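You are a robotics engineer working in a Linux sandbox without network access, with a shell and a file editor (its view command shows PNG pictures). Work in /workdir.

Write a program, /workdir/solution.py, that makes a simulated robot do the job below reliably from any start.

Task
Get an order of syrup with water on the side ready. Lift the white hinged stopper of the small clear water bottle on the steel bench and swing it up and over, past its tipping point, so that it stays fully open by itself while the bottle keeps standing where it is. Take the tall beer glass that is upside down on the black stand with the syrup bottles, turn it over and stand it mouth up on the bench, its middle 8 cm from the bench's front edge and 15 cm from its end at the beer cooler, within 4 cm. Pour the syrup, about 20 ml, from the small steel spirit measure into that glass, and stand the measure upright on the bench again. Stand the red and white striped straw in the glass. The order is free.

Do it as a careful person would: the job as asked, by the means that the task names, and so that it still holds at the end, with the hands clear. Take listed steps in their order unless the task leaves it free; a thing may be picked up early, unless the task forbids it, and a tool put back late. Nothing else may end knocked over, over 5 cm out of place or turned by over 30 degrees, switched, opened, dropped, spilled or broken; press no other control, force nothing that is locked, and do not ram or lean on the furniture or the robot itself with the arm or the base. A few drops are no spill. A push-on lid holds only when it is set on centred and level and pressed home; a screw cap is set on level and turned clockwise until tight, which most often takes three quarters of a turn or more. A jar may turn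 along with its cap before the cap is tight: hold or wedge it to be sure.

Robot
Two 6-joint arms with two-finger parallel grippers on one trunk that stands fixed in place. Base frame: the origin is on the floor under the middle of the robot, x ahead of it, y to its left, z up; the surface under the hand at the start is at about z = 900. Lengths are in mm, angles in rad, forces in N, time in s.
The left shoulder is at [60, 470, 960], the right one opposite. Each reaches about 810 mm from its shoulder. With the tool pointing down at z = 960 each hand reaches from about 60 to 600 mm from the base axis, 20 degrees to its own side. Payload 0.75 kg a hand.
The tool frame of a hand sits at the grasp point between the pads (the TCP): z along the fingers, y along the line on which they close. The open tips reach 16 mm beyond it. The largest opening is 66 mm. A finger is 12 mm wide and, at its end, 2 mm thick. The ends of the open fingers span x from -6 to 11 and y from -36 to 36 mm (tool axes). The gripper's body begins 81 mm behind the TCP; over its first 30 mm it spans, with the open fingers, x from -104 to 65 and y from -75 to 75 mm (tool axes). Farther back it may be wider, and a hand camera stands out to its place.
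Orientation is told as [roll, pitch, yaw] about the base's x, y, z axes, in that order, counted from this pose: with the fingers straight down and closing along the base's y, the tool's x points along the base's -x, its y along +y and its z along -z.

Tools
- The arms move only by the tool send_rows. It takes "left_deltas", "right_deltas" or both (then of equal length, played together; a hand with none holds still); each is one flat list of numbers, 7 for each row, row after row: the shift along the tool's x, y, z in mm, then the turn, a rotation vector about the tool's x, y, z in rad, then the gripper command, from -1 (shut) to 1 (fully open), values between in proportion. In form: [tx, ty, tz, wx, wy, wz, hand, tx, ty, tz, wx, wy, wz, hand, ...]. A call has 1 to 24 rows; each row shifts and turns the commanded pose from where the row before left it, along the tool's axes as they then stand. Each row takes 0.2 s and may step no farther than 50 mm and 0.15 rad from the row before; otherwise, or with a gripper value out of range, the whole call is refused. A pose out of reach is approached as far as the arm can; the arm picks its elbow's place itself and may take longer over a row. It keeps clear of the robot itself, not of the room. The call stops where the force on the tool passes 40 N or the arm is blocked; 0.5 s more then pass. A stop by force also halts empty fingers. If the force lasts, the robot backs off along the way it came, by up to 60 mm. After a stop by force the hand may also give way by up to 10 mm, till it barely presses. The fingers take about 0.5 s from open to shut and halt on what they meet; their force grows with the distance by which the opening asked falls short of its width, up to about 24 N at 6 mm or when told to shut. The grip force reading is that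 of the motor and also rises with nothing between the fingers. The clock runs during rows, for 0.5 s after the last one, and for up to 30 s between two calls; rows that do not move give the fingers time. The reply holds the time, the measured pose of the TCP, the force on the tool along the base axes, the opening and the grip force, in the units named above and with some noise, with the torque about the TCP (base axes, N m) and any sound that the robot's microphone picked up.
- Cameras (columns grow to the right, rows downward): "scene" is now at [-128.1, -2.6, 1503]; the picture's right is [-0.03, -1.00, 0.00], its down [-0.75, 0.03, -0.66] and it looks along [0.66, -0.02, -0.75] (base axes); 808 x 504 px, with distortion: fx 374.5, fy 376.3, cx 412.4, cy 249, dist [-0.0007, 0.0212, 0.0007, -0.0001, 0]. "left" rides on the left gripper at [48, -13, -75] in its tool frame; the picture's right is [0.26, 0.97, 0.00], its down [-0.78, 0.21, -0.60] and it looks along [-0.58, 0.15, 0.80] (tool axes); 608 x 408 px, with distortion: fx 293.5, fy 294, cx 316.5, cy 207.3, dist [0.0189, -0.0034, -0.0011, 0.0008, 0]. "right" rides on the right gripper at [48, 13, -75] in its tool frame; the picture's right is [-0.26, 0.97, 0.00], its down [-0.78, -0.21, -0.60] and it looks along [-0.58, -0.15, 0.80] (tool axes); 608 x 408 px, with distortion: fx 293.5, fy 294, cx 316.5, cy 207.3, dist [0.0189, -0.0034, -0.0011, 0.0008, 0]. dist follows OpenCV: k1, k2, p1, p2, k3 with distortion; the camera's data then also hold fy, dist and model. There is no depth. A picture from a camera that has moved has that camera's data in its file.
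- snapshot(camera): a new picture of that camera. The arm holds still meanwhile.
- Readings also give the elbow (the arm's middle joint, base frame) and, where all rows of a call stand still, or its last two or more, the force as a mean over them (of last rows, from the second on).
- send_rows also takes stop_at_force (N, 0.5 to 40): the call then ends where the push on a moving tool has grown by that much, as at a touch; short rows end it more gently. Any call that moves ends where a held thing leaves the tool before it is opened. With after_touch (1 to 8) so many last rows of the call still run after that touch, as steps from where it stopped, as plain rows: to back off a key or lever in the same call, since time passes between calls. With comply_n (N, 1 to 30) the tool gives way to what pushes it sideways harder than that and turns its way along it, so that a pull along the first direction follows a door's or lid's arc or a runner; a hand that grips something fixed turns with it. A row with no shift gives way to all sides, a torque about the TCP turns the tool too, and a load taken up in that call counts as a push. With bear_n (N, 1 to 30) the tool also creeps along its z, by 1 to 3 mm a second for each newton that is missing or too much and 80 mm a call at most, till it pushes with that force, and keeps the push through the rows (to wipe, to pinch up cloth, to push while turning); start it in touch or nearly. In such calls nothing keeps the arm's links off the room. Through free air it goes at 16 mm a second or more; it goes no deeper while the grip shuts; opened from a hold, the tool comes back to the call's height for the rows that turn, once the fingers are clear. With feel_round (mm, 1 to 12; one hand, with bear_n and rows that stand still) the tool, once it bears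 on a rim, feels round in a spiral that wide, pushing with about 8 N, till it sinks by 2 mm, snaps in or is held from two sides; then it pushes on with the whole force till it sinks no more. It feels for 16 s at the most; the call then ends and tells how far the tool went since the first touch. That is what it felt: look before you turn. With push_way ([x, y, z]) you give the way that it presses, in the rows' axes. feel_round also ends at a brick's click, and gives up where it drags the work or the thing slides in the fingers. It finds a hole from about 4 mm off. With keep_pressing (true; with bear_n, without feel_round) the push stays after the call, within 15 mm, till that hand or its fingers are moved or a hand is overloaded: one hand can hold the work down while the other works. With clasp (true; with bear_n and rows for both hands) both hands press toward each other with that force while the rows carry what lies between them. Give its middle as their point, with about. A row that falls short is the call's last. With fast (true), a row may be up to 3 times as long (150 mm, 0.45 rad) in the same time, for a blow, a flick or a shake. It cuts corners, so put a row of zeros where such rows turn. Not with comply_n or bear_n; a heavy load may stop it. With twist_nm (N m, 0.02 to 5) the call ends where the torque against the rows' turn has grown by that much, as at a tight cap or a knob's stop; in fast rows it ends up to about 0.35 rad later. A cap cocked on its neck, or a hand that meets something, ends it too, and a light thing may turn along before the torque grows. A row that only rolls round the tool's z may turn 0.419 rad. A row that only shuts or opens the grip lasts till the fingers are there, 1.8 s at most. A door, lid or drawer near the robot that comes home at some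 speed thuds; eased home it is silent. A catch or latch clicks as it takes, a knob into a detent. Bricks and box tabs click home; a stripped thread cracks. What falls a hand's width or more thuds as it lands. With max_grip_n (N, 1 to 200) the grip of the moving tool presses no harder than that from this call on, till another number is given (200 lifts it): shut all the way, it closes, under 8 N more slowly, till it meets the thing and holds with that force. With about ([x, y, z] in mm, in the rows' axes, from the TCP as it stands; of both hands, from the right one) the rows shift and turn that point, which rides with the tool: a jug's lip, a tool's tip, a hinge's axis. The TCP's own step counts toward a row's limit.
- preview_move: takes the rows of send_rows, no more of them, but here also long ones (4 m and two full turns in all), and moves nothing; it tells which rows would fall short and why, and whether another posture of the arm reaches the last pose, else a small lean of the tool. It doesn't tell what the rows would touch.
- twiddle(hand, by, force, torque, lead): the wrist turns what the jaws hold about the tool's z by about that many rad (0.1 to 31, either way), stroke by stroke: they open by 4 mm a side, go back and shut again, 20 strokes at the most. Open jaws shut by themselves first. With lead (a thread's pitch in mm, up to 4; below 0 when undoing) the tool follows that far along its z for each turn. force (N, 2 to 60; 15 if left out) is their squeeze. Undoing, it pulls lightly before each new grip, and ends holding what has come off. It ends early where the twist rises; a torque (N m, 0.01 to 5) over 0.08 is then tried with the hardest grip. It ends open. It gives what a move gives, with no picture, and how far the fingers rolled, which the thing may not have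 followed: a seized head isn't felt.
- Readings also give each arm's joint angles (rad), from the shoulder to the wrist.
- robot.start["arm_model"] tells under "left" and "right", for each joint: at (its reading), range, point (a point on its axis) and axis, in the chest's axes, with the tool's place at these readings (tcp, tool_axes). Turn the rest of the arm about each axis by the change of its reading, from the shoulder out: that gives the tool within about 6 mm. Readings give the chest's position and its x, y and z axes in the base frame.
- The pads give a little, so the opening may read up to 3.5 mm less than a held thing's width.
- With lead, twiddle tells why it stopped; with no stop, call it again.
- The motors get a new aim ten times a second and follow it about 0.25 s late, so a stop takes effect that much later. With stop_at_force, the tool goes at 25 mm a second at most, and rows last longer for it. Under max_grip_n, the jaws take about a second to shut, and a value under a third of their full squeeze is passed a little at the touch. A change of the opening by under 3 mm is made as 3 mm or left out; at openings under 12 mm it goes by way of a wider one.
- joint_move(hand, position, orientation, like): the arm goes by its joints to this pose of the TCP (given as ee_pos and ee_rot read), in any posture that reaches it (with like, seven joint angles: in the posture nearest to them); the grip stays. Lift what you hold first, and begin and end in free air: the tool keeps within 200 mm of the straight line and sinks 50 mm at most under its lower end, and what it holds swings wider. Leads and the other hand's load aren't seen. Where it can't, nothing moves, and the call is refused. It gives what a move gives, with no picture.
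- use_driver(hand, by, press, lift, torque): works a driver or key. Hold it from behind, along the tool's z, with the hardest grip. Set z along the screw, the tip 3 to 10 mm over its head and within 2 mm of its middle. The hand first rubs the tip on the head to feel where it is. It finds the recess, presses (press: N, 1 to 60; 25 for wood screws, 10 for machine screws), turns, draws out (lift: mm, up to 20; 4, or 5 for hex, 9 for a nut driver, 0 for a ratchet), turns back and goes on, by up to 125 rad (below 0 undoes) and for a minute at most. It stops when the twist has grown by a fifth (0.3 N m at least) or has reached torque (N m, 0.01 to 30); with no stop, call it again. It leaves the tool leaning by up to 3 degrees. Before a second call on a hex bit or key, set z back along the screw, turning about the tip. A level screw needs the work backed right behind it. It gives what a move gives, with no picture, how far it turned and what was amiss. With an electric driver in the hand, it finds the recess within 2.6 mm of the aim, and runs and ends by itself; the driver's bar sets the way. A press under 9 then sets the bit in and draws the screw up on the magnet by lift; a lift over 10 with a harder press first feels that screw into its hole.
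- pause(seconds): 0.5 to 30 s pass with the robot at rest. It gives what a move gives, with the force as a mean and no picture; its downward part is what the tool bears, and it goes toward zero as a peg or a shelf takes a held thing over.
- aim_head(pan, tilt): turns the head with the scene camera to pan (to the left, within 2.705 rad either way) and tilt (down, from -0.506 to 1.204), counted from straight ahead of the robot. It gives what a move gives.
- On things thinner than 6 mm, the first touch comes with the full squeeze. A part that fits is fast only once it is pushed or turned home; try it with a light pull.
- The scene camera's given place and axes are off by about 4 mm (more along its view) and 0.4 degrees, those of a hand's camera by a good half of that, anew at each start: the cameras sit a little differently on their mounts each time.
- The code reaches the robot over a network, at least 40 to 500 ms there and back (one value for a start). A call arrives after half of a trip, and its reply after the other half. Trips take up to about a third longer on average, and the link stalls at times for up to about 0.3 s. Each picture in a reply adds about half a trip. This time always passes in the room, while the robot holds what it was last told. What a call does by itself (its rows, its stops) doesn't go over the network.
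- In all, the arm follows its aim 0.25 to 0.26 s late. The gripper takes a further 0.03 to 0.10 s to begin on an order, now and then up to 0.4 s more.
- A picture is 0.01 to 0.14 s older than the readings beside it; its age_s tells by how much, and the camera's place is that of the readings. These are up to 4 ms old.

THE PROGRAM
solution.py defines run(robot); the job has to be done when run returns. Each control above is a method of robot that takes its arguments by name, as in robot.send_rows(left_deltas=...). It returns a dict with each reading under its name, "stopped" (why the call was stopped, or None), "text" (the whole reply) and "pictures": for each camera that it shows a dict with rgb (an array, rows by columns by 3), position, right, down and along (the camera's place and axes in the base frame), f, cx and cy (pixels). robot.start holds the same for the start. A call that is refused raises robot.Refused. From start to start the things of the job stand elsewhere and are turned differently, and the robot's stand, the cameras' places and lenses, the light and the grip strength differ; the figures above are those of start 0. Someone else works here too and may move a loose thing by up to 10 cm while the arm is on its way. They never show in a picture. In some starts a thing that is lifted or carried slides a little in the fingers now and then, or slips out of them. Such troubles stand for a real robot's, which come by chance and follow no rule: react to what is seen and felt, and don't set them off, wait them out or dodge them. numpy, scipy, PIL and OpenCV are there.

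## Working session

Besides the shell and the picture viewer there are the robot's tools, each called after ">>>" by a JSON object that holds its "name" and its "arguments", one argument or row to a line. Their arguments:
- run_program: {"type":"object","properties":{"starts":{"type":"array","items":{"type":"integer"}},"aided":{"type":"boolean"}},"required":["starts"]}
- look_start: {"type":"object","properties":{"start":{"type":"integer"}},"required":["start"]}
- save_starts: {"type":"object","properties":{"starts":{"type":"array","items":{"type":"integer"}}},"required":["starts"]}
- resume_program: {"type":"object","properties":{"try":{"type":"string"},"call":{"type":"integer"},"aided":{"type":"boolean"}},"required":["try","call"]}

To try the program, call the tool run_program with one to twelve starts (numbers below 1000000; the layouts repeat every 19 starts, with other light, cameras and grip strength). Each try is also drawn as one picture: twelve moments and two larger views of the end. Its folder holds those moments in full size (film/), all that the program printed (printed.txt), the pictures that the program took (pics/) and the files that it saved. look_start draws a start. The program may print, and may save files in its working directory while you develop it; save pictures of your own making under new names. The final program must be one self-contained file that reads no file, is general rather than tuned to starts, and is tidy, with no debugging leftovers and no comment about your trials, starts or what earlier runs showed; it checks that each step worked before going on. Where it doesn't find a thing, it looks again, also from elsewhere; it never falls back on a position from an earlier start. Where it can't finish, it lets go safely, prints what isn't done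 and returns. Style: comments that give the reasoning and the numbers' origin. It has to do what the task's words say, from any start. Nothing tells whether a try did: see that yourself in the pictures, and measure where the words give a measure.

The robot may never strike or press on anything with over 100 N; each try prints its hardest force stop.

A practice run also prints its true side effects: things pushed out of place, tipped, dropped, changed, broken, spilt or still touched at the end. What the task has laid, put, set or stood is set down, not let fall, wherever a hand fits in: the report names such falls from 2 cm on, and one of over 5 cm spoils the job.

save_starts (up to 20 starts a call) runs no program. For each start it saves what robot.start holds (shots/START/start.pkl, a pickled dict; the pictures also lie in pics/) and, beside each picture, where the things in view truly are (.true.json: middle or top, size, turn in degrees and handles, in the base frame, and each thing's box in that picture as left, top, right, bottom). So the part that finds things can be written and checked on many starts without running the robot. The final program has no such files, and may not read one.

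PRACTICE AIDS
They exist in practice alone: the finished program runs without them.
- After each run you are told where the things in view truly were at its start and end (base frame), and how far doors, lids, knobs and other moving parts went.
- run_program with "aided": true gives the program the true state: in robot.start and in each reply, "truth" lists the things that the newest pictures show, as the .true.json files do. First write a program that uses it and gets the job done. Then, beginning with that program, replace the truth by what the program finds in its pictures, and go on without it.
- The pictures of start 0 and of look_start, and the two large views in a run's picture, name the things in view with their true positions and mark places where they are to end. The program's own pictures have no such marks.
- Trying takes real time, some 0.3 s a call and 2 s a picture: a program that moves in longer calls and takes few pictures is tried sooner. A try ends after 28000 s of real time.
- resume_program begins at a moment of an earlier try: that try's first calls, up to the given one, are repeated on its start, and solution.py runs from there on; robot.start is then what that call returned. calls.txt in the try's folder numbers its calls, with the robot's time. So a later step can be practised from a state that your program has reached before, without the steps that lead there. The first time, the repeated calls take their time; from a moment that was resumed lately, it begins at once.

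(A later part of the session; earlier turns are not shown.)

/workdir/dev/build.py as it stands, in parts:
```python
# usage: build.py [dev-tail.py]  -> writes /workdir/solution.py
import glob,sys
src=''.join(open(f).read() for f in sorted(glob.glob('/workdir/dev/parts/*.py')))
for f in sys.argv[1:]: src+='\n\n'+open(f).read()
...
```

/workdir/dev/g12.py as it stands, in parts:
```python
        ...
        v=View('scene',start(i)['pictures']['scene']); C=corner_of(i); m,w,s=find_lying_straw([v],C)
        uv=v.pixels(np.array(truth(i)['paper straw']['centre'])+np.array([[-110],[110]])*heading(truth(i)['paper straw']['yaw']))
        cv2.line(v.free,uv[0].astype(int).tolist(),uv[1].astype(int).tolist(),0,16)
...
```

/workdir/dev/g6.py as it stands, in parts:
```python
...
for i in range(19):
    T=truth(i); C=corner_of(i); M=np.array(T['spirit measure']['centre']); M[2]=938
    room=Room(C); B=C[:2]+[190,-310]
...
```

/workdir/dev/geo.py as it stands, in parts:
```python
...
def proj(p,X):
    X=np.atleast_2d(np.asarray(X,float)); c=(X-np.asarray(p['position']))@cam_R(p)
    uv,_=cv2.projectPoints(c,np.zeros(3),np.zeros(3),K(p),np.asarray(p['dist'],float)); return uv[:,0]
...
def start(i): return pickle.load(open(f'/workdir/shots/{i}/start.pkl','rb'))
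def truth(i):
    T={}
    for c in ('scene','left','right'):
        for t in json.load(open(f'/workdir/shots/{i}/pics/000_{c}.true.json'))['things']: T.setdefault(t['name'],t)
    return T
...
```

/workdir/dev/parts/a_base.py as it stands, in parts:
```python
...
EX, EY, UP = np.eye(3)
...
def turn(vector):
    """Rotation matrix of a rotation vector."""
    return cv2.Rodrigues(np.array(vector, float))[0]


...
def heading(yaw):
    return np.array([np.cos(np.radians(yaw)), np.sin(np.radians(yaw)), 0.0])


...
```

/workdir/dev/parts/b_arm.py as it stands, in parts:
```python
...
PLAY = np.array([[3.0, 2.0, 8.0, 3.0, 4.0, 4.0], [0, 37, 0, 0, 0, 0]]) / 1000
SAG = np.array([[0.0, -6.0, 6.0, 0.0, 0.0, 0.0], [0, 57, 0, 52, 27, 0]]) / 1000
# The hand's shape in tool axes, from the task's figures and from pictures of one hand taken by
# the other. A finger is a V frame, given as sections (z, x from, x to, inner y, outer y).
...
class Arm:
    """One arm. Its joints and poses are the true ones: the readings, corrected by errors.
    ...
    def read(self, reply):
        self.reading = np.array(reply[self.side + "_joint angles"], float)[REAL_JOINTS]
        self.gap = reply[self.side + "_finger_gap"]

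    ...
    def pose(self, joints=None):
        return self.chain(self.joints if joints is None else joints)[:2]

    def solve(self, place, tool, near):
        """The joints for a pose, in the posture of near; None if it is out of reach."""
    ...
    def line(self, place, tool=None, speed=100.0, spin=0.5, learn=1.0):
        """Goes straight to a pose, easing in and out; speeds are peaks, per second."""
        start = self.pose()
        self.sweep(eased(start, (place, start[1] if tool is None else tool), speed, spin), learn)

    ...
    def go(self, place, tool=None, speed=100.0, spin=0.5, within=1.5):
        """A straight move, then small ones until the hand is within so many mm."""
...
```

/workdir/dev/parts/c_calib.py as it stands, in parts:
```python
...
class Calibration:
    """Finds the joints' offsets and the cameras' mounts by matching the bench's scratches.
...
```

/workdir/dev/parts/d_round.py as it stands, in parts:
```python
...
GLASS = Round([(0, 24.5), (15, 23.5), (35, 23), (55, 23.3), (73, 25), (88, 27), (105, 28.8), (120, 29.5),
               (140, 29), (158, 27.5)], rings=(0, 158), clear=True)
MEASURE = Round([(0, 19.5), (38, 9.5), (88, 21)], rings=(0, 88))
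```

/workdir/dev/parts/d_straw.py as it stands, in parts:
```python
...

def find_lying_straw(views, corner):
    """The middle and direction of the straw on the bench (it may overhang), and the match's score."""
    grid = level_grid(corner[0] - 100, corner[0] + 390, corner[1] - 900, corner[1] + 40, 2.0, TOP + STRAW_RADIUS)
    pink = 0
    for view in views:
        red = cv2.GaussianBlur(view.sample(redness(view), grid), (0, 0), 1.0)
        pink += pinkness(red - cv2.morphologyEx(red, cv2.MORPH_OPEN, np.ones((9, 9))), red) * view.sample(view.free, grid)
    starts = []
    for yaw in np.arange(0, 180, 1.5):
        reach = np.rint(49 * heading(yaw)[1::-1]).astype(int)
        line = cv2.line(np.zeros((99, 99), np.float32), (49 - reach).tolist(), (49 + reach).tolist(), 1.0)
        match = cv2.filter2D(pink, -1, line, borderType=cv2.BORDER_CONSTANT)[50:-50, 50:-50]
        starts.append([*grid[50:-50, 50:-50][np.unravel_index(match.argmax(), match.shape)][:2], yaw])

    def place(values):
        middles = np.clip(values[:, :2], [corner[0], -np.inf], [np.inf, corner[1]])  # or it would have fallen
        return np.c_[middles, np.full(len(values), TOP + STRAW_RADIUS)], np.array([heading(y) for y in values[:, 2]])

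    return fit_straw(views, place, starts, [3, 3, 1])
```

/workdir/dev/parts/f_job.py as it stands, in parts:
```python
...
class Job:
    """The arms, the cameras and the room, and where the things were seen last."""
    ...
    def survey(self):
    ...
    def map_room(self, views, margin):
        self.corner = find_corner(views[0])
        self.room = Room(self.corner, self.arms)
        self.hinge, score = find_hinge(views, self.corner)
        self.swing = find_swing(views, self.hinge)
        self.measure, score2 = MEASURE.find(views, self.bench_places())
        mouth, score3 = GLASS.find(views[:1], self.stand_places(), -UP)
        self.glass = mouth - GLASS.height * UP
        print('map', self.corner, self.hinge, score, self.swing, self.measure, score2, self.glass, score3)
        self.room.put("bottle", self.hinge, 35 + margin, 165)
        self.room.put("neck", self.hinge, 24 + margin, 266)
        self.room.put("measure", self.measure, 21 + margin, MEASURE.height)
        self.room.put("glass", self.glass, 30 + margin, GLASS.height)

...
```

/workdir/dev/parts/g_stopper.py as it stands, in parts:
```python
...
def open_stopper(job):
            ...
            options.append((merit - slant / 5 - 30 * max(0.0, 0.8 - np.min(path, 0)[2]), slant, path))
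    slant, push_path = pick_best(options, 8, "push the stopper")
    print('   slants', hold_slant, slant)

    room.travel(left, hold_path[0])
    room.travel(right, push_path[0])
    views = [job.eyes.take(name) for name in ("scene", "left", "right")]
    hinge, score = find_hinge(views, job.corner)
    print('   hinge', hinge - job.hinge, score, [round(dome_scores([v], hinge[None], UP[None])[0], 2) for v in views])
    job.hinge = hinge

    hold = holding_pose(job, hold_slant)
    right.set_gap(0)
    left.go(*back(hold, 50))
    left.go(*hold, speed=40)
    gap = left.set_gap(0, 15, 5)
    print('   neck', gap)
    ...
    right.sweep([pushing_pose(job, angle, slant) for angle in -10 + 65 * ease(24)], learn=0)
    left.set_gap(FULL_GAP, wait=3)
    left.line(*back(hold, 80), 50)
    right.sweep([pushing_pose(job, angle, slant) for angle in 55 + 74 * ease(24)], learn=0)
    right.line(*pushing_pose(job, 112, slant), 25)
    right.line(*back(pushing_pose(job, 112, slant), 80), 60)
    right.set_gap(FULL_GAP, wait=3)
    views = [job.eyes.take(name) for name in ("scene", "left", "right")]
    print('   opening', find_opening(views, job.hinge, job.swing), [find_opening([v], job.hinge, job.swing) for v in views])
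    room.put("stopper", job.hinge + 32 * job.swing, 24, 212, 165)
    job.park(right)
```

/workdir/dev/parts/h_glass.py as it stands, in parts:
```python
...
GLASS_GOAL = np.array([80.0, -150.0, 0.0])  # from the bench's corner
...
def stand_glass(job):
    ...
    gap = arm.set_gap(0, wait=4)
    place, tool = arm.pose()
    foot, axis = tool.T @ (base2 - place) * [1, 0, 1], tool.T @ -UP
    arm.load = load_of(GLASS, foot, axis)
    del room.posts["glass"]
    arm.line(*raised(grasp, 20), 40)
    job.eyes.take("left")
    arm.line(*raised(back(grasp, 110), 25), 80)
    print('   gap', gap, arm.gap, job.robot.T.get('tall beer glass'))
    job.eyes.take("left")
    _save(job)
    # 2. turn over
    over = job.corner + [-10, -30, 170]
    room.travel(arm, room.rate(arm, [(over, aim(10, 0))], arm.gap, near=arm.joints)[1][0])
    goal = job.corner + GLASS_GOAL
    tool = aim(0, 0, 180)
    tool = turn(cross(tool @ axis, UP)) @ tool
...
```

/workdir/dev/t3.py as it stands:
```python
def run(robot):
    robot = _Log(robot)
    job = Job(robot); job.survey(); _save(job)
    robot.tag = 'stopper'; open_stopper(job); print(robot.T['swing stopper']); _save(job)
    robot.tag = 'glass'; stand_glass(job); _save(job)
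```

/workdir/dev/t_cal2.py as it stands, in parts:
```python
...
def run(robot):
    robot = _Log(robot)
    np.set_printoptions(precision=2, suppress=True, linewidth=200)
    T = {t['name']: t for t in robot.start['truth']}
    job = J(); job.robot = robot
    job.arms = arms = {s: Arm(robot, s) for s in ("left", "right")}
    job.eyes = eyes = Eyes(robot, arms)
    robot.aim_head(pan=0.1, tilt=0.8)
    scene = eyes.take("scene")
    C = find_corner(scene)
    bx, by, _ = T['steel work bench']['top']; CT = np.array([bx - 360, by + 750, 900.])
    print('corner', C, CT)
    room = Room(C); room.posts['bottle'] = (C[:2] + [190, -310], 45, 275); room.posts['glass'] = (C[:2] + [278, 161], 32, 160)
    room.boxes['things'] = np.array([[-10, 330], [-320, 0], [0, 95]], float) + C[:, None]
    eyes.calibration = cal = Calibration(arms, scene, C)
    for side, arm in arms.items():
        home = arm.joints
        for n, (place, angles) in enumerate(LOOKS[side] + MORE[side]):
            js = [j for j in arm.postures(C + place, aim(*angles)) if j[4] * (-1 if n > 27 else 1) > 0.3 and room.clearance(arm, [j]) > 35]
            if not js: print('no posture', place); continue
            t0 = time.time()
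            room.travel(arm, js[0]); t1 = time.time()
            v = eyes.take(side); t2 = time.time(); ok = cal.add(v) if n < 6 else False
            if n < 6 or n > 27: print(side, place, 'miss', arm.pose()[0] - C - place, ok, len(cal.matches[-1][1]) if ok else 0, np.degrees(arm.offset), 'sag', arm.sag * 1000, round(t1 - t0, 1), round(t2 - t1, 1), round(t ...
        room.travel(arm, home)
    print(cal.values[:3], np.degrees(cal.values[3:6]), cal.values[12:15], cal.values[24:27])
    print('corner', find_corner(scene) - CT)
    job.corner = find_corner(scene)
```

```bash
cd /workdir/dev; cat > kin.py <<'E'
# offline kinematic stand-in: finders are replaced by the truth
import glob,pickle,sys,time,traceback
src=''.join(open(f).read() for f in sorted(glob.glob('/workdir/dev/parts/*.py')))
exec(compile(src,'solution','exec'))
from geo import start,truth
np.set_printoptions(precision=2,suppress=True,linewidth=200)
SAG[:]=0; PLAY[:]=0
def corner_of(i):
    bx,by,_=truth(i%19)['steel work bench']['top']; return np.array([bx-360,by+750,900.])
def _save(job): pass
class Kin:
    Refused=RuntimeError
    def __init__(s,i):
        s.start=start(i); s.T=truth(i); s.A={k:Arm(s,k) for k in('left','right')}; s.q={k:a.reading.copy() for k,a in s.A.items()}
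        s.gap={k:66. for k in s.A}; s.t=0; s.calls=0; s.last=s.reply(); s.width=None; s.floor=None
    def reply(s):
        r={'stopped':None}
        for k in s.A: r[k+'_joint angles']=np.insert(s.q[k],2,0); r[k+'_finger_gap']=s.gap[k]; r[k+'_force']=[0,0,0]
        s.calls+=1; s.t+=0.9; return r
    def aim_head(s,**k): return s.reply()
    def pause(s,seconds): s.t+=seconds; return s.reply()
    def send_rows(s,left_deltas=None,right_deltas=None,**o):
        k='left' if left_deltas else 'right'; a=s.A[k]; p,t=a.pose(s.q[k])
        for r in np.reshape(left_deltas or right_deltas,(-1,7)):
            assert np.linalg.norm(r[:3])<=50 and np.linalg.norm(r[3:6])<=.15
            p=p+t@r[:3]; t=t@turn(r[3:6]); q=a.solve(p,t,s.q[k]); assert q is not None; s.q[k]=q; s.t+=.2
            s.gap[k]=(r[6]+1)*33
            if r[6]==-1 and s.width: s.gap[k]=s.width(k,p)
        return s.reply()
    def joint_move(s,hand,position,orientation,like):
        s.q[hand]=np.delete(like,2); s.t+=1.2; return s.reply()
    def snapshot(s,camera):
        p=dict(s.start['pictures'][camera]); p['rgb']=p['rgb'][::8,::8].copy(); s.t+=.5; s.calls+=1
        if camera!='scene':
            a=s.A[camera]; c,t=a.pose(s.q[camera]); p['position']=c+t@a.mount_place; p['right'],p['down'],p['along']=(t@a.mount_axes).T
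        return {'pictures':{camera:p}}
def setup(i,shift=None):
    rob=Kin(i); T=rob.T; C=corner_of(i); G=globals()
    W=rob.W=dict(measure=np.r_[T['spirit measure']['centre'][:2],900.],base=np.r_[T['tall beer glass']['centre'][:2],1058.],glass=C+GLASS_GOAL,
       straw=np.array(T['paper straw']['centre'],float),way=heading(T['paper straw']['yaw']),hinge=np.array(T['swing stopper']['pivot'],float))
    G['find_corner']=lambda v:C
    G['find_hinge']=lambda v,c:(W['hinge'],.7); G['find_swing']=lambda v,h:-EX; G['find_opening']=lambda v,h,s:(125,.7)
    G['dome_scores']=lambda v,h,a:[.7]
    MEASURE.find=lambda v,f,a=UP:(W['measure'],.7)
    GLASS.find=lambda v,f,a=UP:(W['base'] if a[2]<0 else W['glass'],.7)
    G['find_lying_straw']=lambda v,c:(W['straw'],W['way'],.9)
    Calibration.add=lambda s,v:True; Calibration.count=lambda s,n:6
    Arm.touch_down=lambda s,p,t,b:(s.go(p+14*UP,t),s.line(p,t),True)[-1]
    return rob
E
cat > k1.py <<'E'
from kin import *
for i in map(int,sys.argv[1:]):
    rob=setup(i); print('== start',i); t=time.time()
    try:
        job=Job(rob); job.survey(); print(rob.t); open_stopper(job); print(rob.t); stand_glass(job); print(rob.t,rob.calls,'cpu',time.time()-t)
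    except Trouble as e: print('TROUBLE',e)
E
python3 k1.py 0 3 11 2 2>&1 | cut -c1-150
```

```text
== start 0
map [260. 240. 900.] [ 450.  -70. 1109.] 0.7 [-1. -0. -0.] [501.  23. 900.] 0.7 [538. 401. 900.] 0.7
   travel left 1 need 1
   travel left 1 need 30
   travel left 1 need 30
   travel left 1 need 30
   travel left 1 need 30
   travel left 1 need 30
   travel right 1 need 30
   travel right 1 need 30
   travel right 1 need 30
   travel right 1 need 30
   travel right 1 need 30
map [260. 240. 900.] [ 450.  -70. 1109.] 0.7 [-1. -0. -0.] [501.  23. 900.] 0.7 [538. 401. 900.] 0.7
77.5000000000004
   plan hold the bottle merit 28.4
   plan push the stopper merit 30.0
   slants 25 0
   travel left 1 need 30
   travel right 3 need 30
   hinge [0. 0. 0.] 0.7 [0.7, 0.7, 0.7]
   neck 0.0
   opening (125, 0.7) [(125, 0.7), (125, 0.7), (125, 0.7)]
   travel right 1 need 30
148.20000000000024
   travel left 1 need 24
   first look [0. 0. 0.] 0.7
   plan take the glass merit 6.4
   travel left 3 need 30
   second look [0. 0. 0.] 0.7 (array([ 538.,  401., 1058.]), 0.7) [ 0.77  0.35  2.16 -1.76  1.52  2.52]
   at grasp [-0.    0.01  0.  ]
   gap 0.0 0.0 {'name': 'tall beer glass', 'centre': [538.0, 401.0, 979.0], 'size': [59.0, 59.0, 158.0], 'yaw': 75.0, 'tilt': 180, 'foot_top_z': [900.
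   travel left 1 need 17
   travel left 1 need 30
   travel left 1 need 16
   held 0.0 {'name': 'tall beer glass', 'centre': [538.0, 401.0, 979.0], 'size': [59.0, 59.0, 158.0], 'yaw': 75.0, 'tilt': 180, 'foot_top_z': [900.0, 
   down 0.0 {'name': 'tall beer glass', 'centre': [538.0, 401.0, 979.0], 'size': [59.0, 59.0, 158.0], 'yaw': 75.0, 'tilt': 180, 'foot_top_z': [900.0, 
   placed [0. 0. 0.] 0.7 [(array([340.,  90., 900.]), 0.7), (array([340.,  90., 900.]), 0.7)] {'name': 'tall beer glass', 'centre': [538.0, 401.0, 979
206.7999999999983 88 cpu 1.8334100246429443
== start 3
map [310. 340. 900.] [ 500.   30. 1109.] 0.7 [-1. -0. -0.] [535. 261. 900.] 0.7 [588. 501. 900.] 0.7
   travel left 1 need 30
   travel left 1 need 30
   travel left 1 need 30
   travel left 1 need 30
   travel left 1 need 30
   travel left 1 need 30
   travel right 1 need 30
   travel right 1 need 30
   travel right 1 need 30
   travel right 1 need 30
   travel right 1 need 30
map [310. 340. 900.] [ 500.   30. 1109.] 0.7 [-1. -0. -0.] [535. 261. 900.] 0.7 [588. 501. 900.] 0.7
76.50000000000037
   plan hold the bottle merit 30.0
   plan push the stopper merit 28.0
   slants 25 10
   travel left 1 need 30
   travel right 3 need 24
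   hinge [0. 0. 0.] 0.7 [0.7, 0.7, 0.7]
   neck 0.0
   opening (125, 0.7) [(125, 0.7), (125, 0.7), (125, 0.7)]
   travel right 1 need 29
147.70000000000027
   travel left 1 need 24
   first look [0. 0. 0.] 0.7
   plan take the glass merit 6.4
   travel left 3 need 30
   second look [0. 0. 0.] 0.7 (array([ 588.,  501., 1058.]), 0.7) [ 0.43  0.32  2.22 -2.05  1.34  2.61]
   at grasp [-0.    0.01  0.  ]
   gap 0.0 0.0 {'name': 'tall beer glass', 'centre': [588.0, 501.0, 979.0], 'size': [59.0, 59.0, 158.0], 'yaw': 75.0, 'tilt': 180, 'foot_top_z': [900.
   travel left 1 need 17
   travel left 1 need 30
   travel left 1 need 16
   held 0.0 {'name': 'tall beer glass', 'centre': [588.0, 501.0, 979.0], 'size': [59.0, 59.0, 158.0], 'yaw': 75.0, 'tilt': 180, 'foot_top_z': [900.0, 
   down 0.0 {'name': 'tall beer glass', 'centre': [588.0, 501.0, 979.0], 'size': [59.0, 59.0, 158.0], 'yaw': 75.0, 'tilt': 180, 'foot_top_z': [900.0, 
   placed [0. 0. 0.] 0.7 [(array([390., 190., 900.]), 0.7), (array([390., 190., 900.]), 0.7)] {'name': 'tall beer glass', 'centre': [588.0, 501.0, 979
207.0999999999983 89 cpu 1.635892629623413
== start 11
map [360. 290. 900.] [ 550.  -20. 1109.] 0.7 [-1. -0. -0.] [557. 175. 900.] 0.7 [638. 451. 900.] 0.7
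   travel left 1 need 30
   travel left 1 need 30
   travel left 1 need 30
   travel left 1 need 30
   travel left 1 need 30
   travel left 1 need 30
   travel right 1 need 30
   travel right 1 need 30
   travel right 1 need 30
   travel right 1 need 30
   travel right 1 need 30
map [360. 290. 900.] [ 550.  -20. 1109.] 0.7 [-1. -0. -0.] [557. 175. 900.] 0.7 [638. 451. 900.] 0.7
74.40000000000035
   plan hold the bottle merit 30.0
   plan push the stopper merit 26.0
   slants 25 20
   travel left 1 need 30
   travel right 3 need 17
   hinge [0. 0. 0.] 0.7 [0.7, 0.7, 0.7]
   neck 0.0
   opening (125, 0.7) [(125, 0.7), (125, 0.7), (125, 0.7)]
   travel right 1 need 21
146.20000000000036
   travel left 3 need 24
   first look [0. 0. 0.] 0.7
   plan take the glass merit 6.4
   travel left 3 need 30
   second look [0. 0. 0.] 0.7 (array([ 638.,  451., 1058.]), 0.7) [ 0.5   0.46  1.95 -1.97  1.32  2.47]
   at grasp [-0.    0.01  0.  ]
   gap 0.0 0.0 {'name': 'tall beer glass', 'centre': [638.0, 451.0, 979.0], 'size': [59.0, 59.0, 158.0], 'yaw': 75.0, 'tilt': 180, 'foot_top_z': [900.
   travel left 1 need 17
   travel left 1 need 30
   travel left 1 need 16
   held 0.0 {'name': 'tall beer glass', 'centre': [638.0, 451.0, 979.0], 'size': [59.0, 59.0, 158.0], 'yaw': 75.0, 'tilt': 180, 'foot_top_z': [900.0, 
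   down 0.0 {'name': 'tall beer glass', 'centre': [638.0, 451.0, 979.0], 'size': [59.0, 59.0, 158.0], 'yaw': 75.0, 'tilt': 180, 'foot_top_z': [900.0, 
   placed [0. 0. 0.] 0.7 [(array([440., 140., 900.]), 0.7), (array([440., 140., 900.]), 0.7)] {'name': 'tall beer glass', 'centre': [638.0, 451.0, 979
206.79999999999842 90 cpu 1.5343928337097168
== start 2
map [260. 340. 900.] [ 450.   30. 1109.] 0.7 [-1. -0. -0.] [441. 231. 900.] 0.7 [538. 501. 900.] 0.7
   travel left 1 need 30
   travel left 1 need 30
   travel left 1 need 30
   travel left 1 need 30
   travel left 1 need 30
   travel left 1 need 30
   travel right 1 need 30
   travel right 1 need 30
   travel right 1 need 30
   travel right 1 need 30
   travel right 1 need 30
map [260. 340. 900.] [ 450.   30. 1109.] 0.7 [-1. -0. -0.] [441. 231. 900.] 0.7 [538. 501. 900.] 0.7
76.90000000000039
   plan hold the bottle merit 30.0
   plan push the stopper merit 30.0
   slants 25 0
   travel left 1 need 30
   travel right 3 need 30
   hinge [0. 0. 0.] 0.7 [0.7, 0.7, 0.7]
   neck 0.0
   opening (125, 0.7) [(125, 0.7), (125, 0.7), (125, 0.7)]
   travel right 1 need 30
148.10000000000025
   travel left 3 need 24
   first look [0. 0. 0.] 0.7
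   plan take the glass merit 6.4
   travel left 2 need 30
   second look [0. 0. 0.] 0.7 (array([ 538.,  501., 1058.]), 0.7) [ 0.51  0.23  2.39 -2.    1.41  2.66]
   at grasp [-0.01  0.01  0.  ]
   gap 0.0 0.0 {'name': 'tall beer glass', 'centre': [538.0, 501.0, 979.0], 'size': [59.0, 59.0, 158.0], 'yaw': 75.0, 'tilt': 180, 'foot_top_z': [900.
   travel left 1 need 17
   travel left 1 need 30
   travel left 1 need 16
   held 0.0 {'name': 'tall beer glass', 'centre': [538.0, 501.0, 979.0], 'size': [59.0, 59.0, 158.0], 'yaw': 75.0, 'tilt': 180, 'foot_top_z': [900.0, 
   down 0.0 {'name': 'tall beer glass', 'centre': [538.0, 501.0, 979.0], 'size': [59.0, 59.0, 158.0], 'yaw': 75.0, 'tilt': 180, 'foot_top_z': [900.0, 
   placed [0. 0. 0.] 0.7 [(array([340., 190., 900.]), 0.7), (array([340., 190., 900.]), 0.7)] {'name': 'tall beer glass', 'centre': [538.0, 501.0, 979
209.99999999999818 90 cpu 1.850311040878296
```

>>> {"name": "run_program", "arguments": {
  "starts": [0,3,11],
  "aided": true
}}

```text
start 0: the program ran to its end; ended at 250 s after 99 calls; force stops 0; side effects: none; picture: runs/016_start0/film.png
truly, at the start (base frame, mm): swing stopper middle [448.0, -70.0, 1143.0], turned to 0.0 degrees (shut 0.0, open 125.0); tall beer glass middle [538.0, 401.0, 979.0], turned 75.0 degrees; steel work bench top [620.0, -510.0, 900.0], turned -90.0 degrees; spirit measure middle [501.0, 23.0, 944.0], turned -48.0 degrees; paper straw middle [313.0, -32.0, 903.0], turned -31.0 degrees; black steel stand middle [733.0, 570.0, 450.0], turned -90.0 degrees; water flow lever middle [435.0, 513.0, 1274.0], turned to 80.0 degrees (shut 0.0, open 90.0); faceted tumbler middle [396.0, 551.0, 1021.0], turned -80.0 degrees; paper towel middle [419.0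, 588.0, 971.0], its own corners [[346.0, 725.0, 973.0], [346.0, 469.0, 947.0], [492.0, 462.0, 950.0], [492.0, 725.0, 974.0]], 96% lying open; drip tray grid middle [419.0, 601.0, 970.0], turned -90.0 degrees; syrup bottle cap middle [616.0, 381.0, 1206.0], turned -48.0 degrees; bar spoon middle [535.0, -410.0, 904.0], turned -90.0 degrees; peach syrup bottle middle [616.0, 381.0, 1058.0], turned -48.0 degrees; braided beer hose middle [402.0, 462.0, 768.0]; tongs middle [625.0, -486.0, 915.0], turned -90.0 degrees; bucket bail middle [356.0, 595.0, 771.0], turned to -0.0 degrees (shut 0.0, open 170.0)
truly, at the end (base frame, mm): swing stopper middle [420.0, -73.0, 1088.0], turned to 125.0 degrees (shut 0.0, open 125.0); tall beer glass middle [327.0, 81.0, 979.0], turned -38.0 degrees; steel work bench top [620.0, -510.0, 900.0], turned -90.0 degrees; spirit measure middle [501.0, 23.0, 944.0], turned -48.0 degrees; paper straw middle [313.0, -32.0, 903.0], turned -31.0 degrees; black steel stand middle [733.0, 570.0, 450.0], turned -90.0 degrees; small water bottle middle [447.0, -76.0, 1023.0], turned -98.0 degrees; card reader enter key middle [559.0, 123.0, 925.0], slid to -0.0 (shut 0.0, open 2.0); card reader zero key middle [557.0, 140.0, 925.0], slid to -0.0 (shut 0.0, open 2.0); card reader cancel key middle [555.0, 156.0, 925.0], slid to -0.0 (shut 0.0, open 2.0); bar spoon middle [535.0, -410.0, 904.0], turned -90.0 degrees; card reader nine key middle [576.0, 126.0, 928.0], slid to -0.0 (shut 0.0, open 2.0); card reader eight key middle [573.0, 142.0, 928.0], slid to -0.0 (shut 0.0, open 2.0); card reader seven key middle [571.0, 158.0, 928.0], slid to -0.0 (shut 0.0, open 2.0); faceted tumbler middle [590.0, 20.0, 949.0], turned -90.0 degrees; card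 reader six key middle [592.0, 128.0, 931.0], slid to -0.0 (shut 0.0, open 2.0)
truly, parts that move: swing stopper turns from 0 (shut) to 125 (open) degrees: 0 at the start, 0 to 125 on the way, 125 at the end; water flow lever turns from 0 (shut) to 90 (open) degrees: 80 at the start, 80 to 80 on the way, 80 at the end; bucket bail turns from 0 (shut) to 170 (open) degrees: -0 at the start, -0 to -0 on the way, -0 at the end; chilled water tap handle turns from 0 (shut) to 48 (open) degrees: 0 at the start, 0 to 0 on the way, 0 at the end; beer tap handle turns from 0 (shut) to 48 (open) degrees: 0 at the start, 0 to 0 on the way, 0 at the end; card reader cancel key slides from 0 (shut) to 2 (open) mm: -0 at the start, -0 to -0 on the way, -0 at the end; top drawer slides from 0 (shut) to 475 (open) mm: 0 at the start, 0 to 0 on the way, 0 at the end; card reader zero key slides from 0 (shut) to 2 (open) mm: -0 at the start, -0 to -0 on the way, -0 at the end
 ] 0.5956058450648207
   travel left 1 need -3
   travel left 1 need 30
   travel left 1 need 30
   travel left 1 need 30
   travel left 1 need 30
   travel left 1 need 30
   travel right 1 need 30
   travel right 1 need 30
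   travel right 1 need 30
   travel right 1 need 30
   travel right 1 need 30
map [264. 239. 900.] [ 458.4  -73.  1109. ] 0.43322171062938797 [-0.99  0.1   0.  ] [505.7  21.9 900. ] 0.251451160576479 [546.3 402.4 900. ] 0.6130390665908934
saved at call 30
   plan hold the bottle merit 30.0
   plan push the stopper merit 30.0
   slants 25 0
   travel left 1 need 30
   travel right 3 need 30
   hinge [-0.4 -1.1  0. ] 0.4089962637932938 [np.float64(0.76), np.float64(0.06), np.float64(0.0)]
   neck 52.5
   opening (np.float64(134.0), np.float64(0.3001059611843949)) [(np.float64(139.0), np.float64(0.5904303343288512)), (np.float64(4.0), np.float64(0.11985665279288114)), (np.float64(115.0), np.float64(0.22773796896279366))]
   travel right 1 need 30
{'name': 'swing stopper', 'centre': [420.0, -73.0, 1088.0], 'handles': [[409.0, -71.0, 1082.0]], 'moves': 'turns', 'axis': [-0.13, -0.99, 0.0], 'pivot': [447.0, -76.0, 1109.0], 'now': 125.0, 'shut_open': [0.0, 125.0]}
saved at call 61
   travel left 1 need 26
   first look [-5.3  0.   0. ] 0.4807355772217701
   plan take the glass merit 4.6
   travel left 1 need 30
   second look [ 7.9 14.3  0. ] 0.4519145265283614 (array([ 549.6,  417.7, 1058. ]), np.float64(0.5957564615002385)) [ 0.78  0.34  2.07 -1.72  1.57  2.47]
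   at grasp [-1.72 -5.01 -8.32]
   gap 45.8 45.8 {'name': 'tall beer glass', 'centre': [458.0, 342.0, 1000.0], 'size': [59.0, 59.0, 158.0], 'yaw': 75.0, 'tilt': 179, 'foot_top_z': [920.0, 1079.0]}
saved at call 79
   travel left 1 need 14
   travel left 1 need 30
   travel left 1 need 19
   held 45.8 {'name': 'tall beer glass', 'centre': [331.0, 84.0, 1023.0], 'size': [59.0, 59.0, 158.0], 'yaw': -37.0, 'tilt': 3, 'foot_top_z': [942.0, 1104.0]}
   touch 4.0 6.93 [ 1.67 -0.35  2.93] [-0.6, 1.3, 8.7]
   down 45.8 {'name': 'tall beer glass', 'centre': [326.0, 79.0, 980.0], 'size': [59.0, 59.0, 158.0], 'yaw': -38.0, 'tilt': 1, 'foot_top_z': [900.0, 1060.0]}
   placed [-9.4 -6.8  0. ] 0.27195933828437124 [(array([351.9,  94.6, 900. ]), np.float64(0.2815703363345123)), (array([334.3,  82.3, 900. ]), np.float64(0.4325427856550455))] {'name': 'tall beer glass', 'centre': [327.0, 81.0, 979.0], 'size': [59.0, 59.0, 158.0], 'yaw': -38.0, 'tilt': 0, 'foot_top_z': [900.0, 1058.0]}
saved at call 99

start 3: the program ran to its end; ended at 224 s after 98 calls; force stops 0; side effects: none; picture: runs/016_start3/film.png
truly, at the start (base frame, mm): swing stopper middle [498.0, 30.0, 1143.0], turned to 0.0 degrees (shut 0.0, open 125.0); tall beer glass middle [588.0, 501.0, 979.0], turned 75.0 degrees; steel work bench top [670.0, -410.0, 900.0], turned -90.0 degrees; spirit measure middle [535.0, 261.0, 944.0], turned -91.0 degrees; paper straw middle [431.0, -44.0, 903.0], turned -7.0 degrees; black steel stand middle [784.0, 670.0, 450.0], turned -90.0 degrees; water flow lever middle [485.0, 613.0, 1274.0], turned to 80.0 degrees (shut 0.0, open 90.0); faceted tumbler middle [446.0, 651.0, 1021.0], turned -80.0 degrees; paper towel middle [469.0, 688.0, 971.0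], its own corners [[396.0, 825.0, 973.0], [396.0, 569.0, 947.0], [542.0, 562.0, 950.0], [542.0, 825.0, 974.0]], 96% lying open; drip tray grid middle [469.0, 701.0, 970.0], turned -90.0 degrees; syrup bottle cap middle [666.0, 481.0, 1206.0], turned -48.0 degrees; peach syrup bottle middle [666.0, 481.0, 1058.0], turned -48.0 degrees; bar spoon middle [585.0, -310.0, 904.0], turned -90.0 degrees; braided beer hose middle [452.0, 562.0, 768.0]; card reader cancel key middle [605.0, 256.0, 925.0], slid to -0.0 (shut 0.0, open 2.0); card reader seven key middle [621.0, 258.0, 928.0], slid to -0.0 (shut 0.0, open 2.0)
truly, at the end (base frame, mm): swing stopper middle [471.0, 27.0, 1088.0], turned to 125.0 degrees (shut 0.0, open 125.0); tall beer glass middle [390.0, 186.0, 979.0], turned -38.0 degrees; steel work bench top [670.0, -410.0, 900.0], turned -90.0 degrees; spirit measure middle [535.0, 261.0, 944.0], turned -91.0 degrees; paper straw middle [431.0, -44.0, 903.0], turned -7.0 degrees; black steel stand middle [784.0, 670.0, 450.0], turned -90.0 degrees; small water bottle middle [498.0, 27.0, 1023.0], turned -91.0 degrees; card reader enter key middle [609.0, 223.0, 925.0], slid to -0.0 (shut 0.0, open 2.0); card reader zero key middle [607.0, 240.0, 925.0], slid to -0.0 (shut 0.0, open 2.0); card reader cancel key middle [605.0, 256.0, 925.0], slid to -0.0 (shut 0.0, open 2.0); card reader nine key middle [626.0, 226.0, 928.0], slid to -0.0 (shut 0.0, open 2.0); card reader eight key middle [623.0, 242.0, 928.0], slid to -0.0 (shut 0.0, open 2.0); card reader seven key middle [621.0, 258.0, 928.0], slid to -0.0 (shut 0.0, open 2.0); card reader six key middle [642.0, 228.0, 931.0], slid to -0.0 (shut 0.0, open 2.0); card reader five key middle [639.0, 244.0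, 931.0], slid to -0.0 (shut 0.0, open 2.0); faceted tumbler middle [640.0, 120.0, 949.0], turned -90.0 degrees
truly, parts that move: swing stopper turns from 0 (shut) to 125 (open) degrees: 0 at the start, 0 to 125 on the way, 125 at the end; water flow lever turns from 0 (shut) to 90 (open) degrees: 80 at the start, 80 to 80 on the way, 80 at the end; card reader cancel key slides from 0 (shut) to 2 (open) mm: -0 at the start, -0 to -0 on the way, -0 at the end; card reader seven key slides from 0 (shut) to 2 (open) mm: -0 at the start, -0 to -0 on the way, -0 at the end; chilled water tap handle turns from 0 (shut) to 48 (open) degrees: 0 at the start, 0 to 0 on the way, 0 at the end; beer tap handle turns from 0 (shut) to 48 (open) degrees: 0 at the start, 0 to 0 on the way, 0 at the end; card reader zero key slides from 0 (shut) to 2 (open) mm: -0 at the start, -0 to -0 on the way, -0 at the end; card reader enter key slides from 0 (shut) to 2 (open) mm: -0 at the start, -0 to -0 on the way, -0 at the end
avel left 1 need 30
   travel left 1 need 30
   travel left 1 need 30
   travel left 1 need 30
   travel left 1 need 30
   travel right 1 need 30
   travel right 1 need 30
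   travel right 1 need 30
   travel right 1 need 30
   travel right 1 need 30
map [318. 333. 900.] [ 506.    25.5 1109. ] 0.715543987738382 [-1.   -0.03  0.  ] [542.5 256.5 900. ] 0.41843601609280634 [594.3 494.5 900. ] 0.573197278263241
saved at call 30
   plan hold the bottle merit 30.0
   plan push the stopper merit 26.9
   slants 25 10
   travel left 1 need 30
   travel right 3 need 24
   hinge [ 0.8 -0.4  0. ] 0.4774222824953599 [np.float64(0.79), np.float64(0.17), np.float64(0.0)]
   neck 44.0
   opening (np.float64(130.0), np.float64(0.4759626486435282)) [(np.float64(132.0), np.float64(0.785464733298183)), (np.float64(113.0), np.float64(0.011972993343601187)), (np.float64(127.0), np.float64(0.1372339155872518))]
   travel right 1 need 30
{'name': 'swing stopper', 'centre': [471.0, 27.0, 1088.0], 'handles': [[460.0, 28.0, 1082.0]], 'moves': 'turns', 'axis': [-0.02, -1.0, 0.0], 'pivot': [498.0, 27.0, 1109.0], 'now': 125.0, 'shut_open': [0.0, 125.0]}
saved at call 60
   travel left 1 need 26
   first look [-0.1 -1.2  0. ] 0.4991171711820383
   plan take the glass merit 7.1
   travel left 3 need 30
   second look [3.3 4.1 0. ] 0.47393248709430846 (array([ 608.1,  509.8, 1058. ]), np.float64(0.5911347698188165)) [ 0.45  0.34  2.18 -2.04  1.34  2.6 ]
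   at grasp [-0.15 -2.6  -2.46]
   gap 46.8 46.8 {'name': 'tall beer glass', 'centre': [500.0, 439.0, 996.0], 'size': [59.0, 59.0, 158.0], 'yaw': 75.0, 'tilt': 180, 'foot_top_z': [917.0, 1075.0]}
saved at call 80
   travel left 1 need 17
   travel left 1 need 30
   travel left 1 need 16
   held 45.9 {'name': 'tall beer glass', 'centre': [393.0, 188.0, 1027.0], 'size': [59.0, 59.0, 158.0], 'yaw': -37.0, 'tilt': 1, 'foot_top_z': [948.0, 1106.0]}
   touch 4.0 2.18 [-0.45 -0.92 -1.82] [-1.2, 3.1, 6.7]
   touch 8.0 6.31 [ 0.27 -1.45 -1.69] [-1.1, -1.1, 6.9]
   down 45.9 {'name': 'tall beer glass', 'centre': [391.0, 185.0, 979.0], 'size': [59.0, 59.0, 158.0], 'yaw': -38.0, 'tilt': 1, 'foot_top_z': [900.0, 1059.0]}
   placed [-0.7 -1.5  0. ] 0.3024998826778494 [(array([397.7, 181.1, 900. ]), np.float64(0.3221762682137489)), (array([398.7, 185.2, 900. ]), np.float64(0.3580391695006317))] {'name': 'tall beer glass', 'centre': [390.0, 186.0, 979.0], 'size': [59.0, 59.0, 158.0], 'yaw': -38.0, 'tilt': 0, 'foot_top_z': [900.0, 1058.0]}
saved at call 98

start 11: the program ran to its end; ended at 222 s after 104 calls; force stops 0; side effects: none; picture: runs/016_start11/film.png
truly, at the start (base frame, mm): swing stopper middle [548.0, -20.0, 1143.0], turned to 0.0 degrees (shut 0.0, open 125.0); tall beer glass middle [638.0, 451.0, 979.0], turned 75.0 degrees; steel work bench top [720.0, -460.0, 900.0], turned -90.0 degrees; spirit measure middle [557.0, 175.0, 944.0], turned -104.0 degrees; paper straw middle [499.0, -156.0, 903.0], turned -39.0 degrees; black steel stand middle [834.0, 620.0, 450.0], turned -90.0 degrees; faceted tumbler middle [496.0, 601.0, 1021.0], turned -80.0 degrees; water flow lever middle [535.0, 563.0, 1274.0], turned to 80.0 degrees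 (shut 0.0, open 90.0); chilled water tap handle middle [503.0, 598.0, 1339.0], turned to 0.0 degrees (shut 0.0, open 48.0); paper towel middle [519.0, 638.0, 971.0], its own corners [[446.0, 775.0, 973.0], [446.0, 519.0, 947.0], [592.0, 512.0, 950.0], [592.0, 775.0, 974.0]], 96% lying open; drip tray grid middle [519.0, 651.0, 970.0], turned -90.0 degrees; beer tap handle middle [503.0, 683.0, 1345.0], turned to 0.0 degrees (shut 0.0, open 48.0); syrup bottle cap middle [716.0, 431.0, 1206.0], turned -48.0 degrees; bar spoon middle [635.0, -360.0, 904.0], turned -90.0 degrees; peach syrup bottle middle [716.0, 431.0, 1058.0], turned -48.0 degrees; braided beer hose middle [502.0, 512.0, 768.0]
truly, at the end (base frame, mm): swing stopper middle [528.0, -15.0, 1088.0], turned to 125.0 degrees (shut 0.0, open 125.0); tall beer glass middle [440.0, 140.0, 979.0], turned -30.0 degrees; steel work bench top [720.0, -460.0, 900.0], turned -90.0 degrees; spirit measure middle [557.0, 175.0, 944.0], turned -104.0 degrees; paper straw middle [499.0, -156.0, 903.0], turned -39.0 degrees; black steel stand middle [834.0, 620.0, 450.0], turned -90.0 degrees; small water bottle middle [555.0, -16.0, 1023.0], turned -92.0 degrees; card reader cancel key middle [655.0, 206.0, 925.0], slid to -0.0 (shut 0.0, open 2.0); card reader nine key middle [676.0, 176.0, 928.0], slid to -0.0 (shut 0.0, open 2.0); card reader seven key middle [671.0, 208.0, 928.0], slid to -0.0 (shut 0.0, open 2.0); card reader four key middle [687.0, 211.0, 931.0], slid to -0.0 (shut 0.0, open 2.0); faceted tumbler middle [690.0, 70.0, 949.0], turned -90.0 degrees; card reader one key middle [703.0, 213.0, 934.0], slid to -0.0 (shut 0.0, open 2.0); faceted tumbler middle [698.0, -30.0, 949.0], turned -70.0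 degrees; card reader middle [730.0, 200.0, 926.0], turned -82.0 degrees; bar spoon middle [635.0, -360.0, 904.0], turned -90.0 degrees
truly, parts that move: swing stopper turns from 0 (shut) to 125 (open) degrees: 0 at the start, 0 to 125 on the way, 125 at the end; water flow lever turns from 0 (shut) to 90 (open) degrees: 80 at the start, 80 to 80 on the way, 80 at the end; chilled water tap handle turns from 0 (shut) to 48 (open) degrees: 0 at the start, 0 to 0 on the way, 0 at the end; beer tap handle turns from 0 (shut) to 48 (open) degrees: 0 at the start, 0 to 0 on the way, 0 at the end; card reader cancel key slides from 0 (shut) to 2 (open) mm: -0 at the start, -0 to -0 on the way, -0 at the end; card reader zero key slides from 0 (shut) to 2 (open) mm: -0 at the start, -0 to -0 on the way, -0 at the end; card reader enter key slides from 0 (shut) to 2 (open) mm: -0 at the start, -0 to -0 on the way, -0 at the end; card reader seven key slides from 0 (shut) to 2 (open) mm: -0 at the start, -0 to -0 on the way, -0 at the end
travel right 1 need 30
   travel right 1 need 30
   travel right 1 need 30
   travel right 1 need 30
   travel right 1 need 30
map [363. 290. 900.] [ 552.9  -17.9 1109. ] 0.5735550897718249 [-1.   -0.07  0.  ] [558.3 177.1 900. ] 0.5289861913787162 [634.7 452.6 900. ] 0.5507351847781073
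saved at call 29
   plan hold the bottle merit 30.0
   plan push the stopper merit 22.2
   slants 25 20
   travel left 1 need 30
   travel right 3 need 17
   hinge [-0.8  0.8  0. ] 0.4748276871057523 [np.float64(0.69), np.float64(0.26), np.float64(0.0)]
   neck 45.9
   opening (np.float64(119.0), np.float64(0.24253381831320897)) [(np.float64(117.0), np.float64(0.4173071491776508)), (np.float64(22.0), np.float64(0.07285958941420914)), (np.float64(131.0), np.float64(0.1068742271680103))]
   travel right 1 need 20
{'name': 'swing stopper', 'centre': [528.0, -15.0, 1088.0], 'handles': [[517.0, -15.0, 1082.0]], 'moves': 'turns', 'axis': [-0.04, -1.0, 0.0], 'pivot': [555.0, -16.0, 1109.0], 'now': 125.0, 'shut_open': [0.0, 125.0]}
saved at call 64
   travel left 3 need 24
   first look [1.5 0.7 0. ] 0.5596755208525223
   plan take the glass merit 4.7
   travel left 3 need 30
   second look [1.1 1.1 0. ] 0.5199002877560326 (array([ 653.8,  470.5, 1058. ]), np.float64(0.532782096066478)) [ 0.52  0.52  1.85 -1.88  1.38  2.41]
   at grasp [-1.2  -2.54 -3.23]
   gap 46.8 46.8 {'name': 'tall beer glass', 'centre': [555.0, 386.0, 996.0], 'size': [59.0, 59.0, 158.0], 'yaw': 75.0, 'tilt': 179, 'foot_top_z': [917.0, 1076.0]}
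saved at call 84
   travel left 1 need 16
   travel left 1 need 30
   travel left 1 need 16
   held 44.1 {'name': 'tall beer glass', 'centre': [440.0, 139.0, 1034.0], 'size': [59.0, 59.0, 158.0], 'yaw': -31.0, 'tilt': 2, 'foot_top_z': [953.0, 1114.0]}
   touch 4.0 -0.07 [-0.95  0.15 -4.07] [-0.9, 2.9, 4.2]
   touch 8.0 -1.41 [-0.52 -0.47 -9.41] [-6.1, 10.7, 2.4]
   touch 12.0 1.06 [ -0.19  -1.06 -10.94] [-5.7, 10.4, 3.8]
   touch 16.0 4.61 [  1.26  -2.22 -11.39] [0.0, -3.0, 6.5]
   down 44.1 {'name': 'tall beer glass', 'centre': [441.0, 140.0, 980.0], 'size': [59.0, 59.0, 158.0], 'yaw': -31.0, 'tilt': 2, 'foot_top_z': [899.0, 1060.0]}
   placed [-0.8  0.4  0. ] 0.2778247232298819 [(array([441.8, 140.8, 900. ]), np.float64(0.36305426572358823)), (array([496.7, 153.1, 900. ]), np.float64(0.22967240282869825))] {'name': 'tall beer glass', 'centre': [440.0, 140.0, 979.0], 'size': [59.0, 59.0, 158.0], 'yaw': -30.0, 'tilt': 0, 'foot_top_z': [900.0, 1058.0]}
saved at call 104
```

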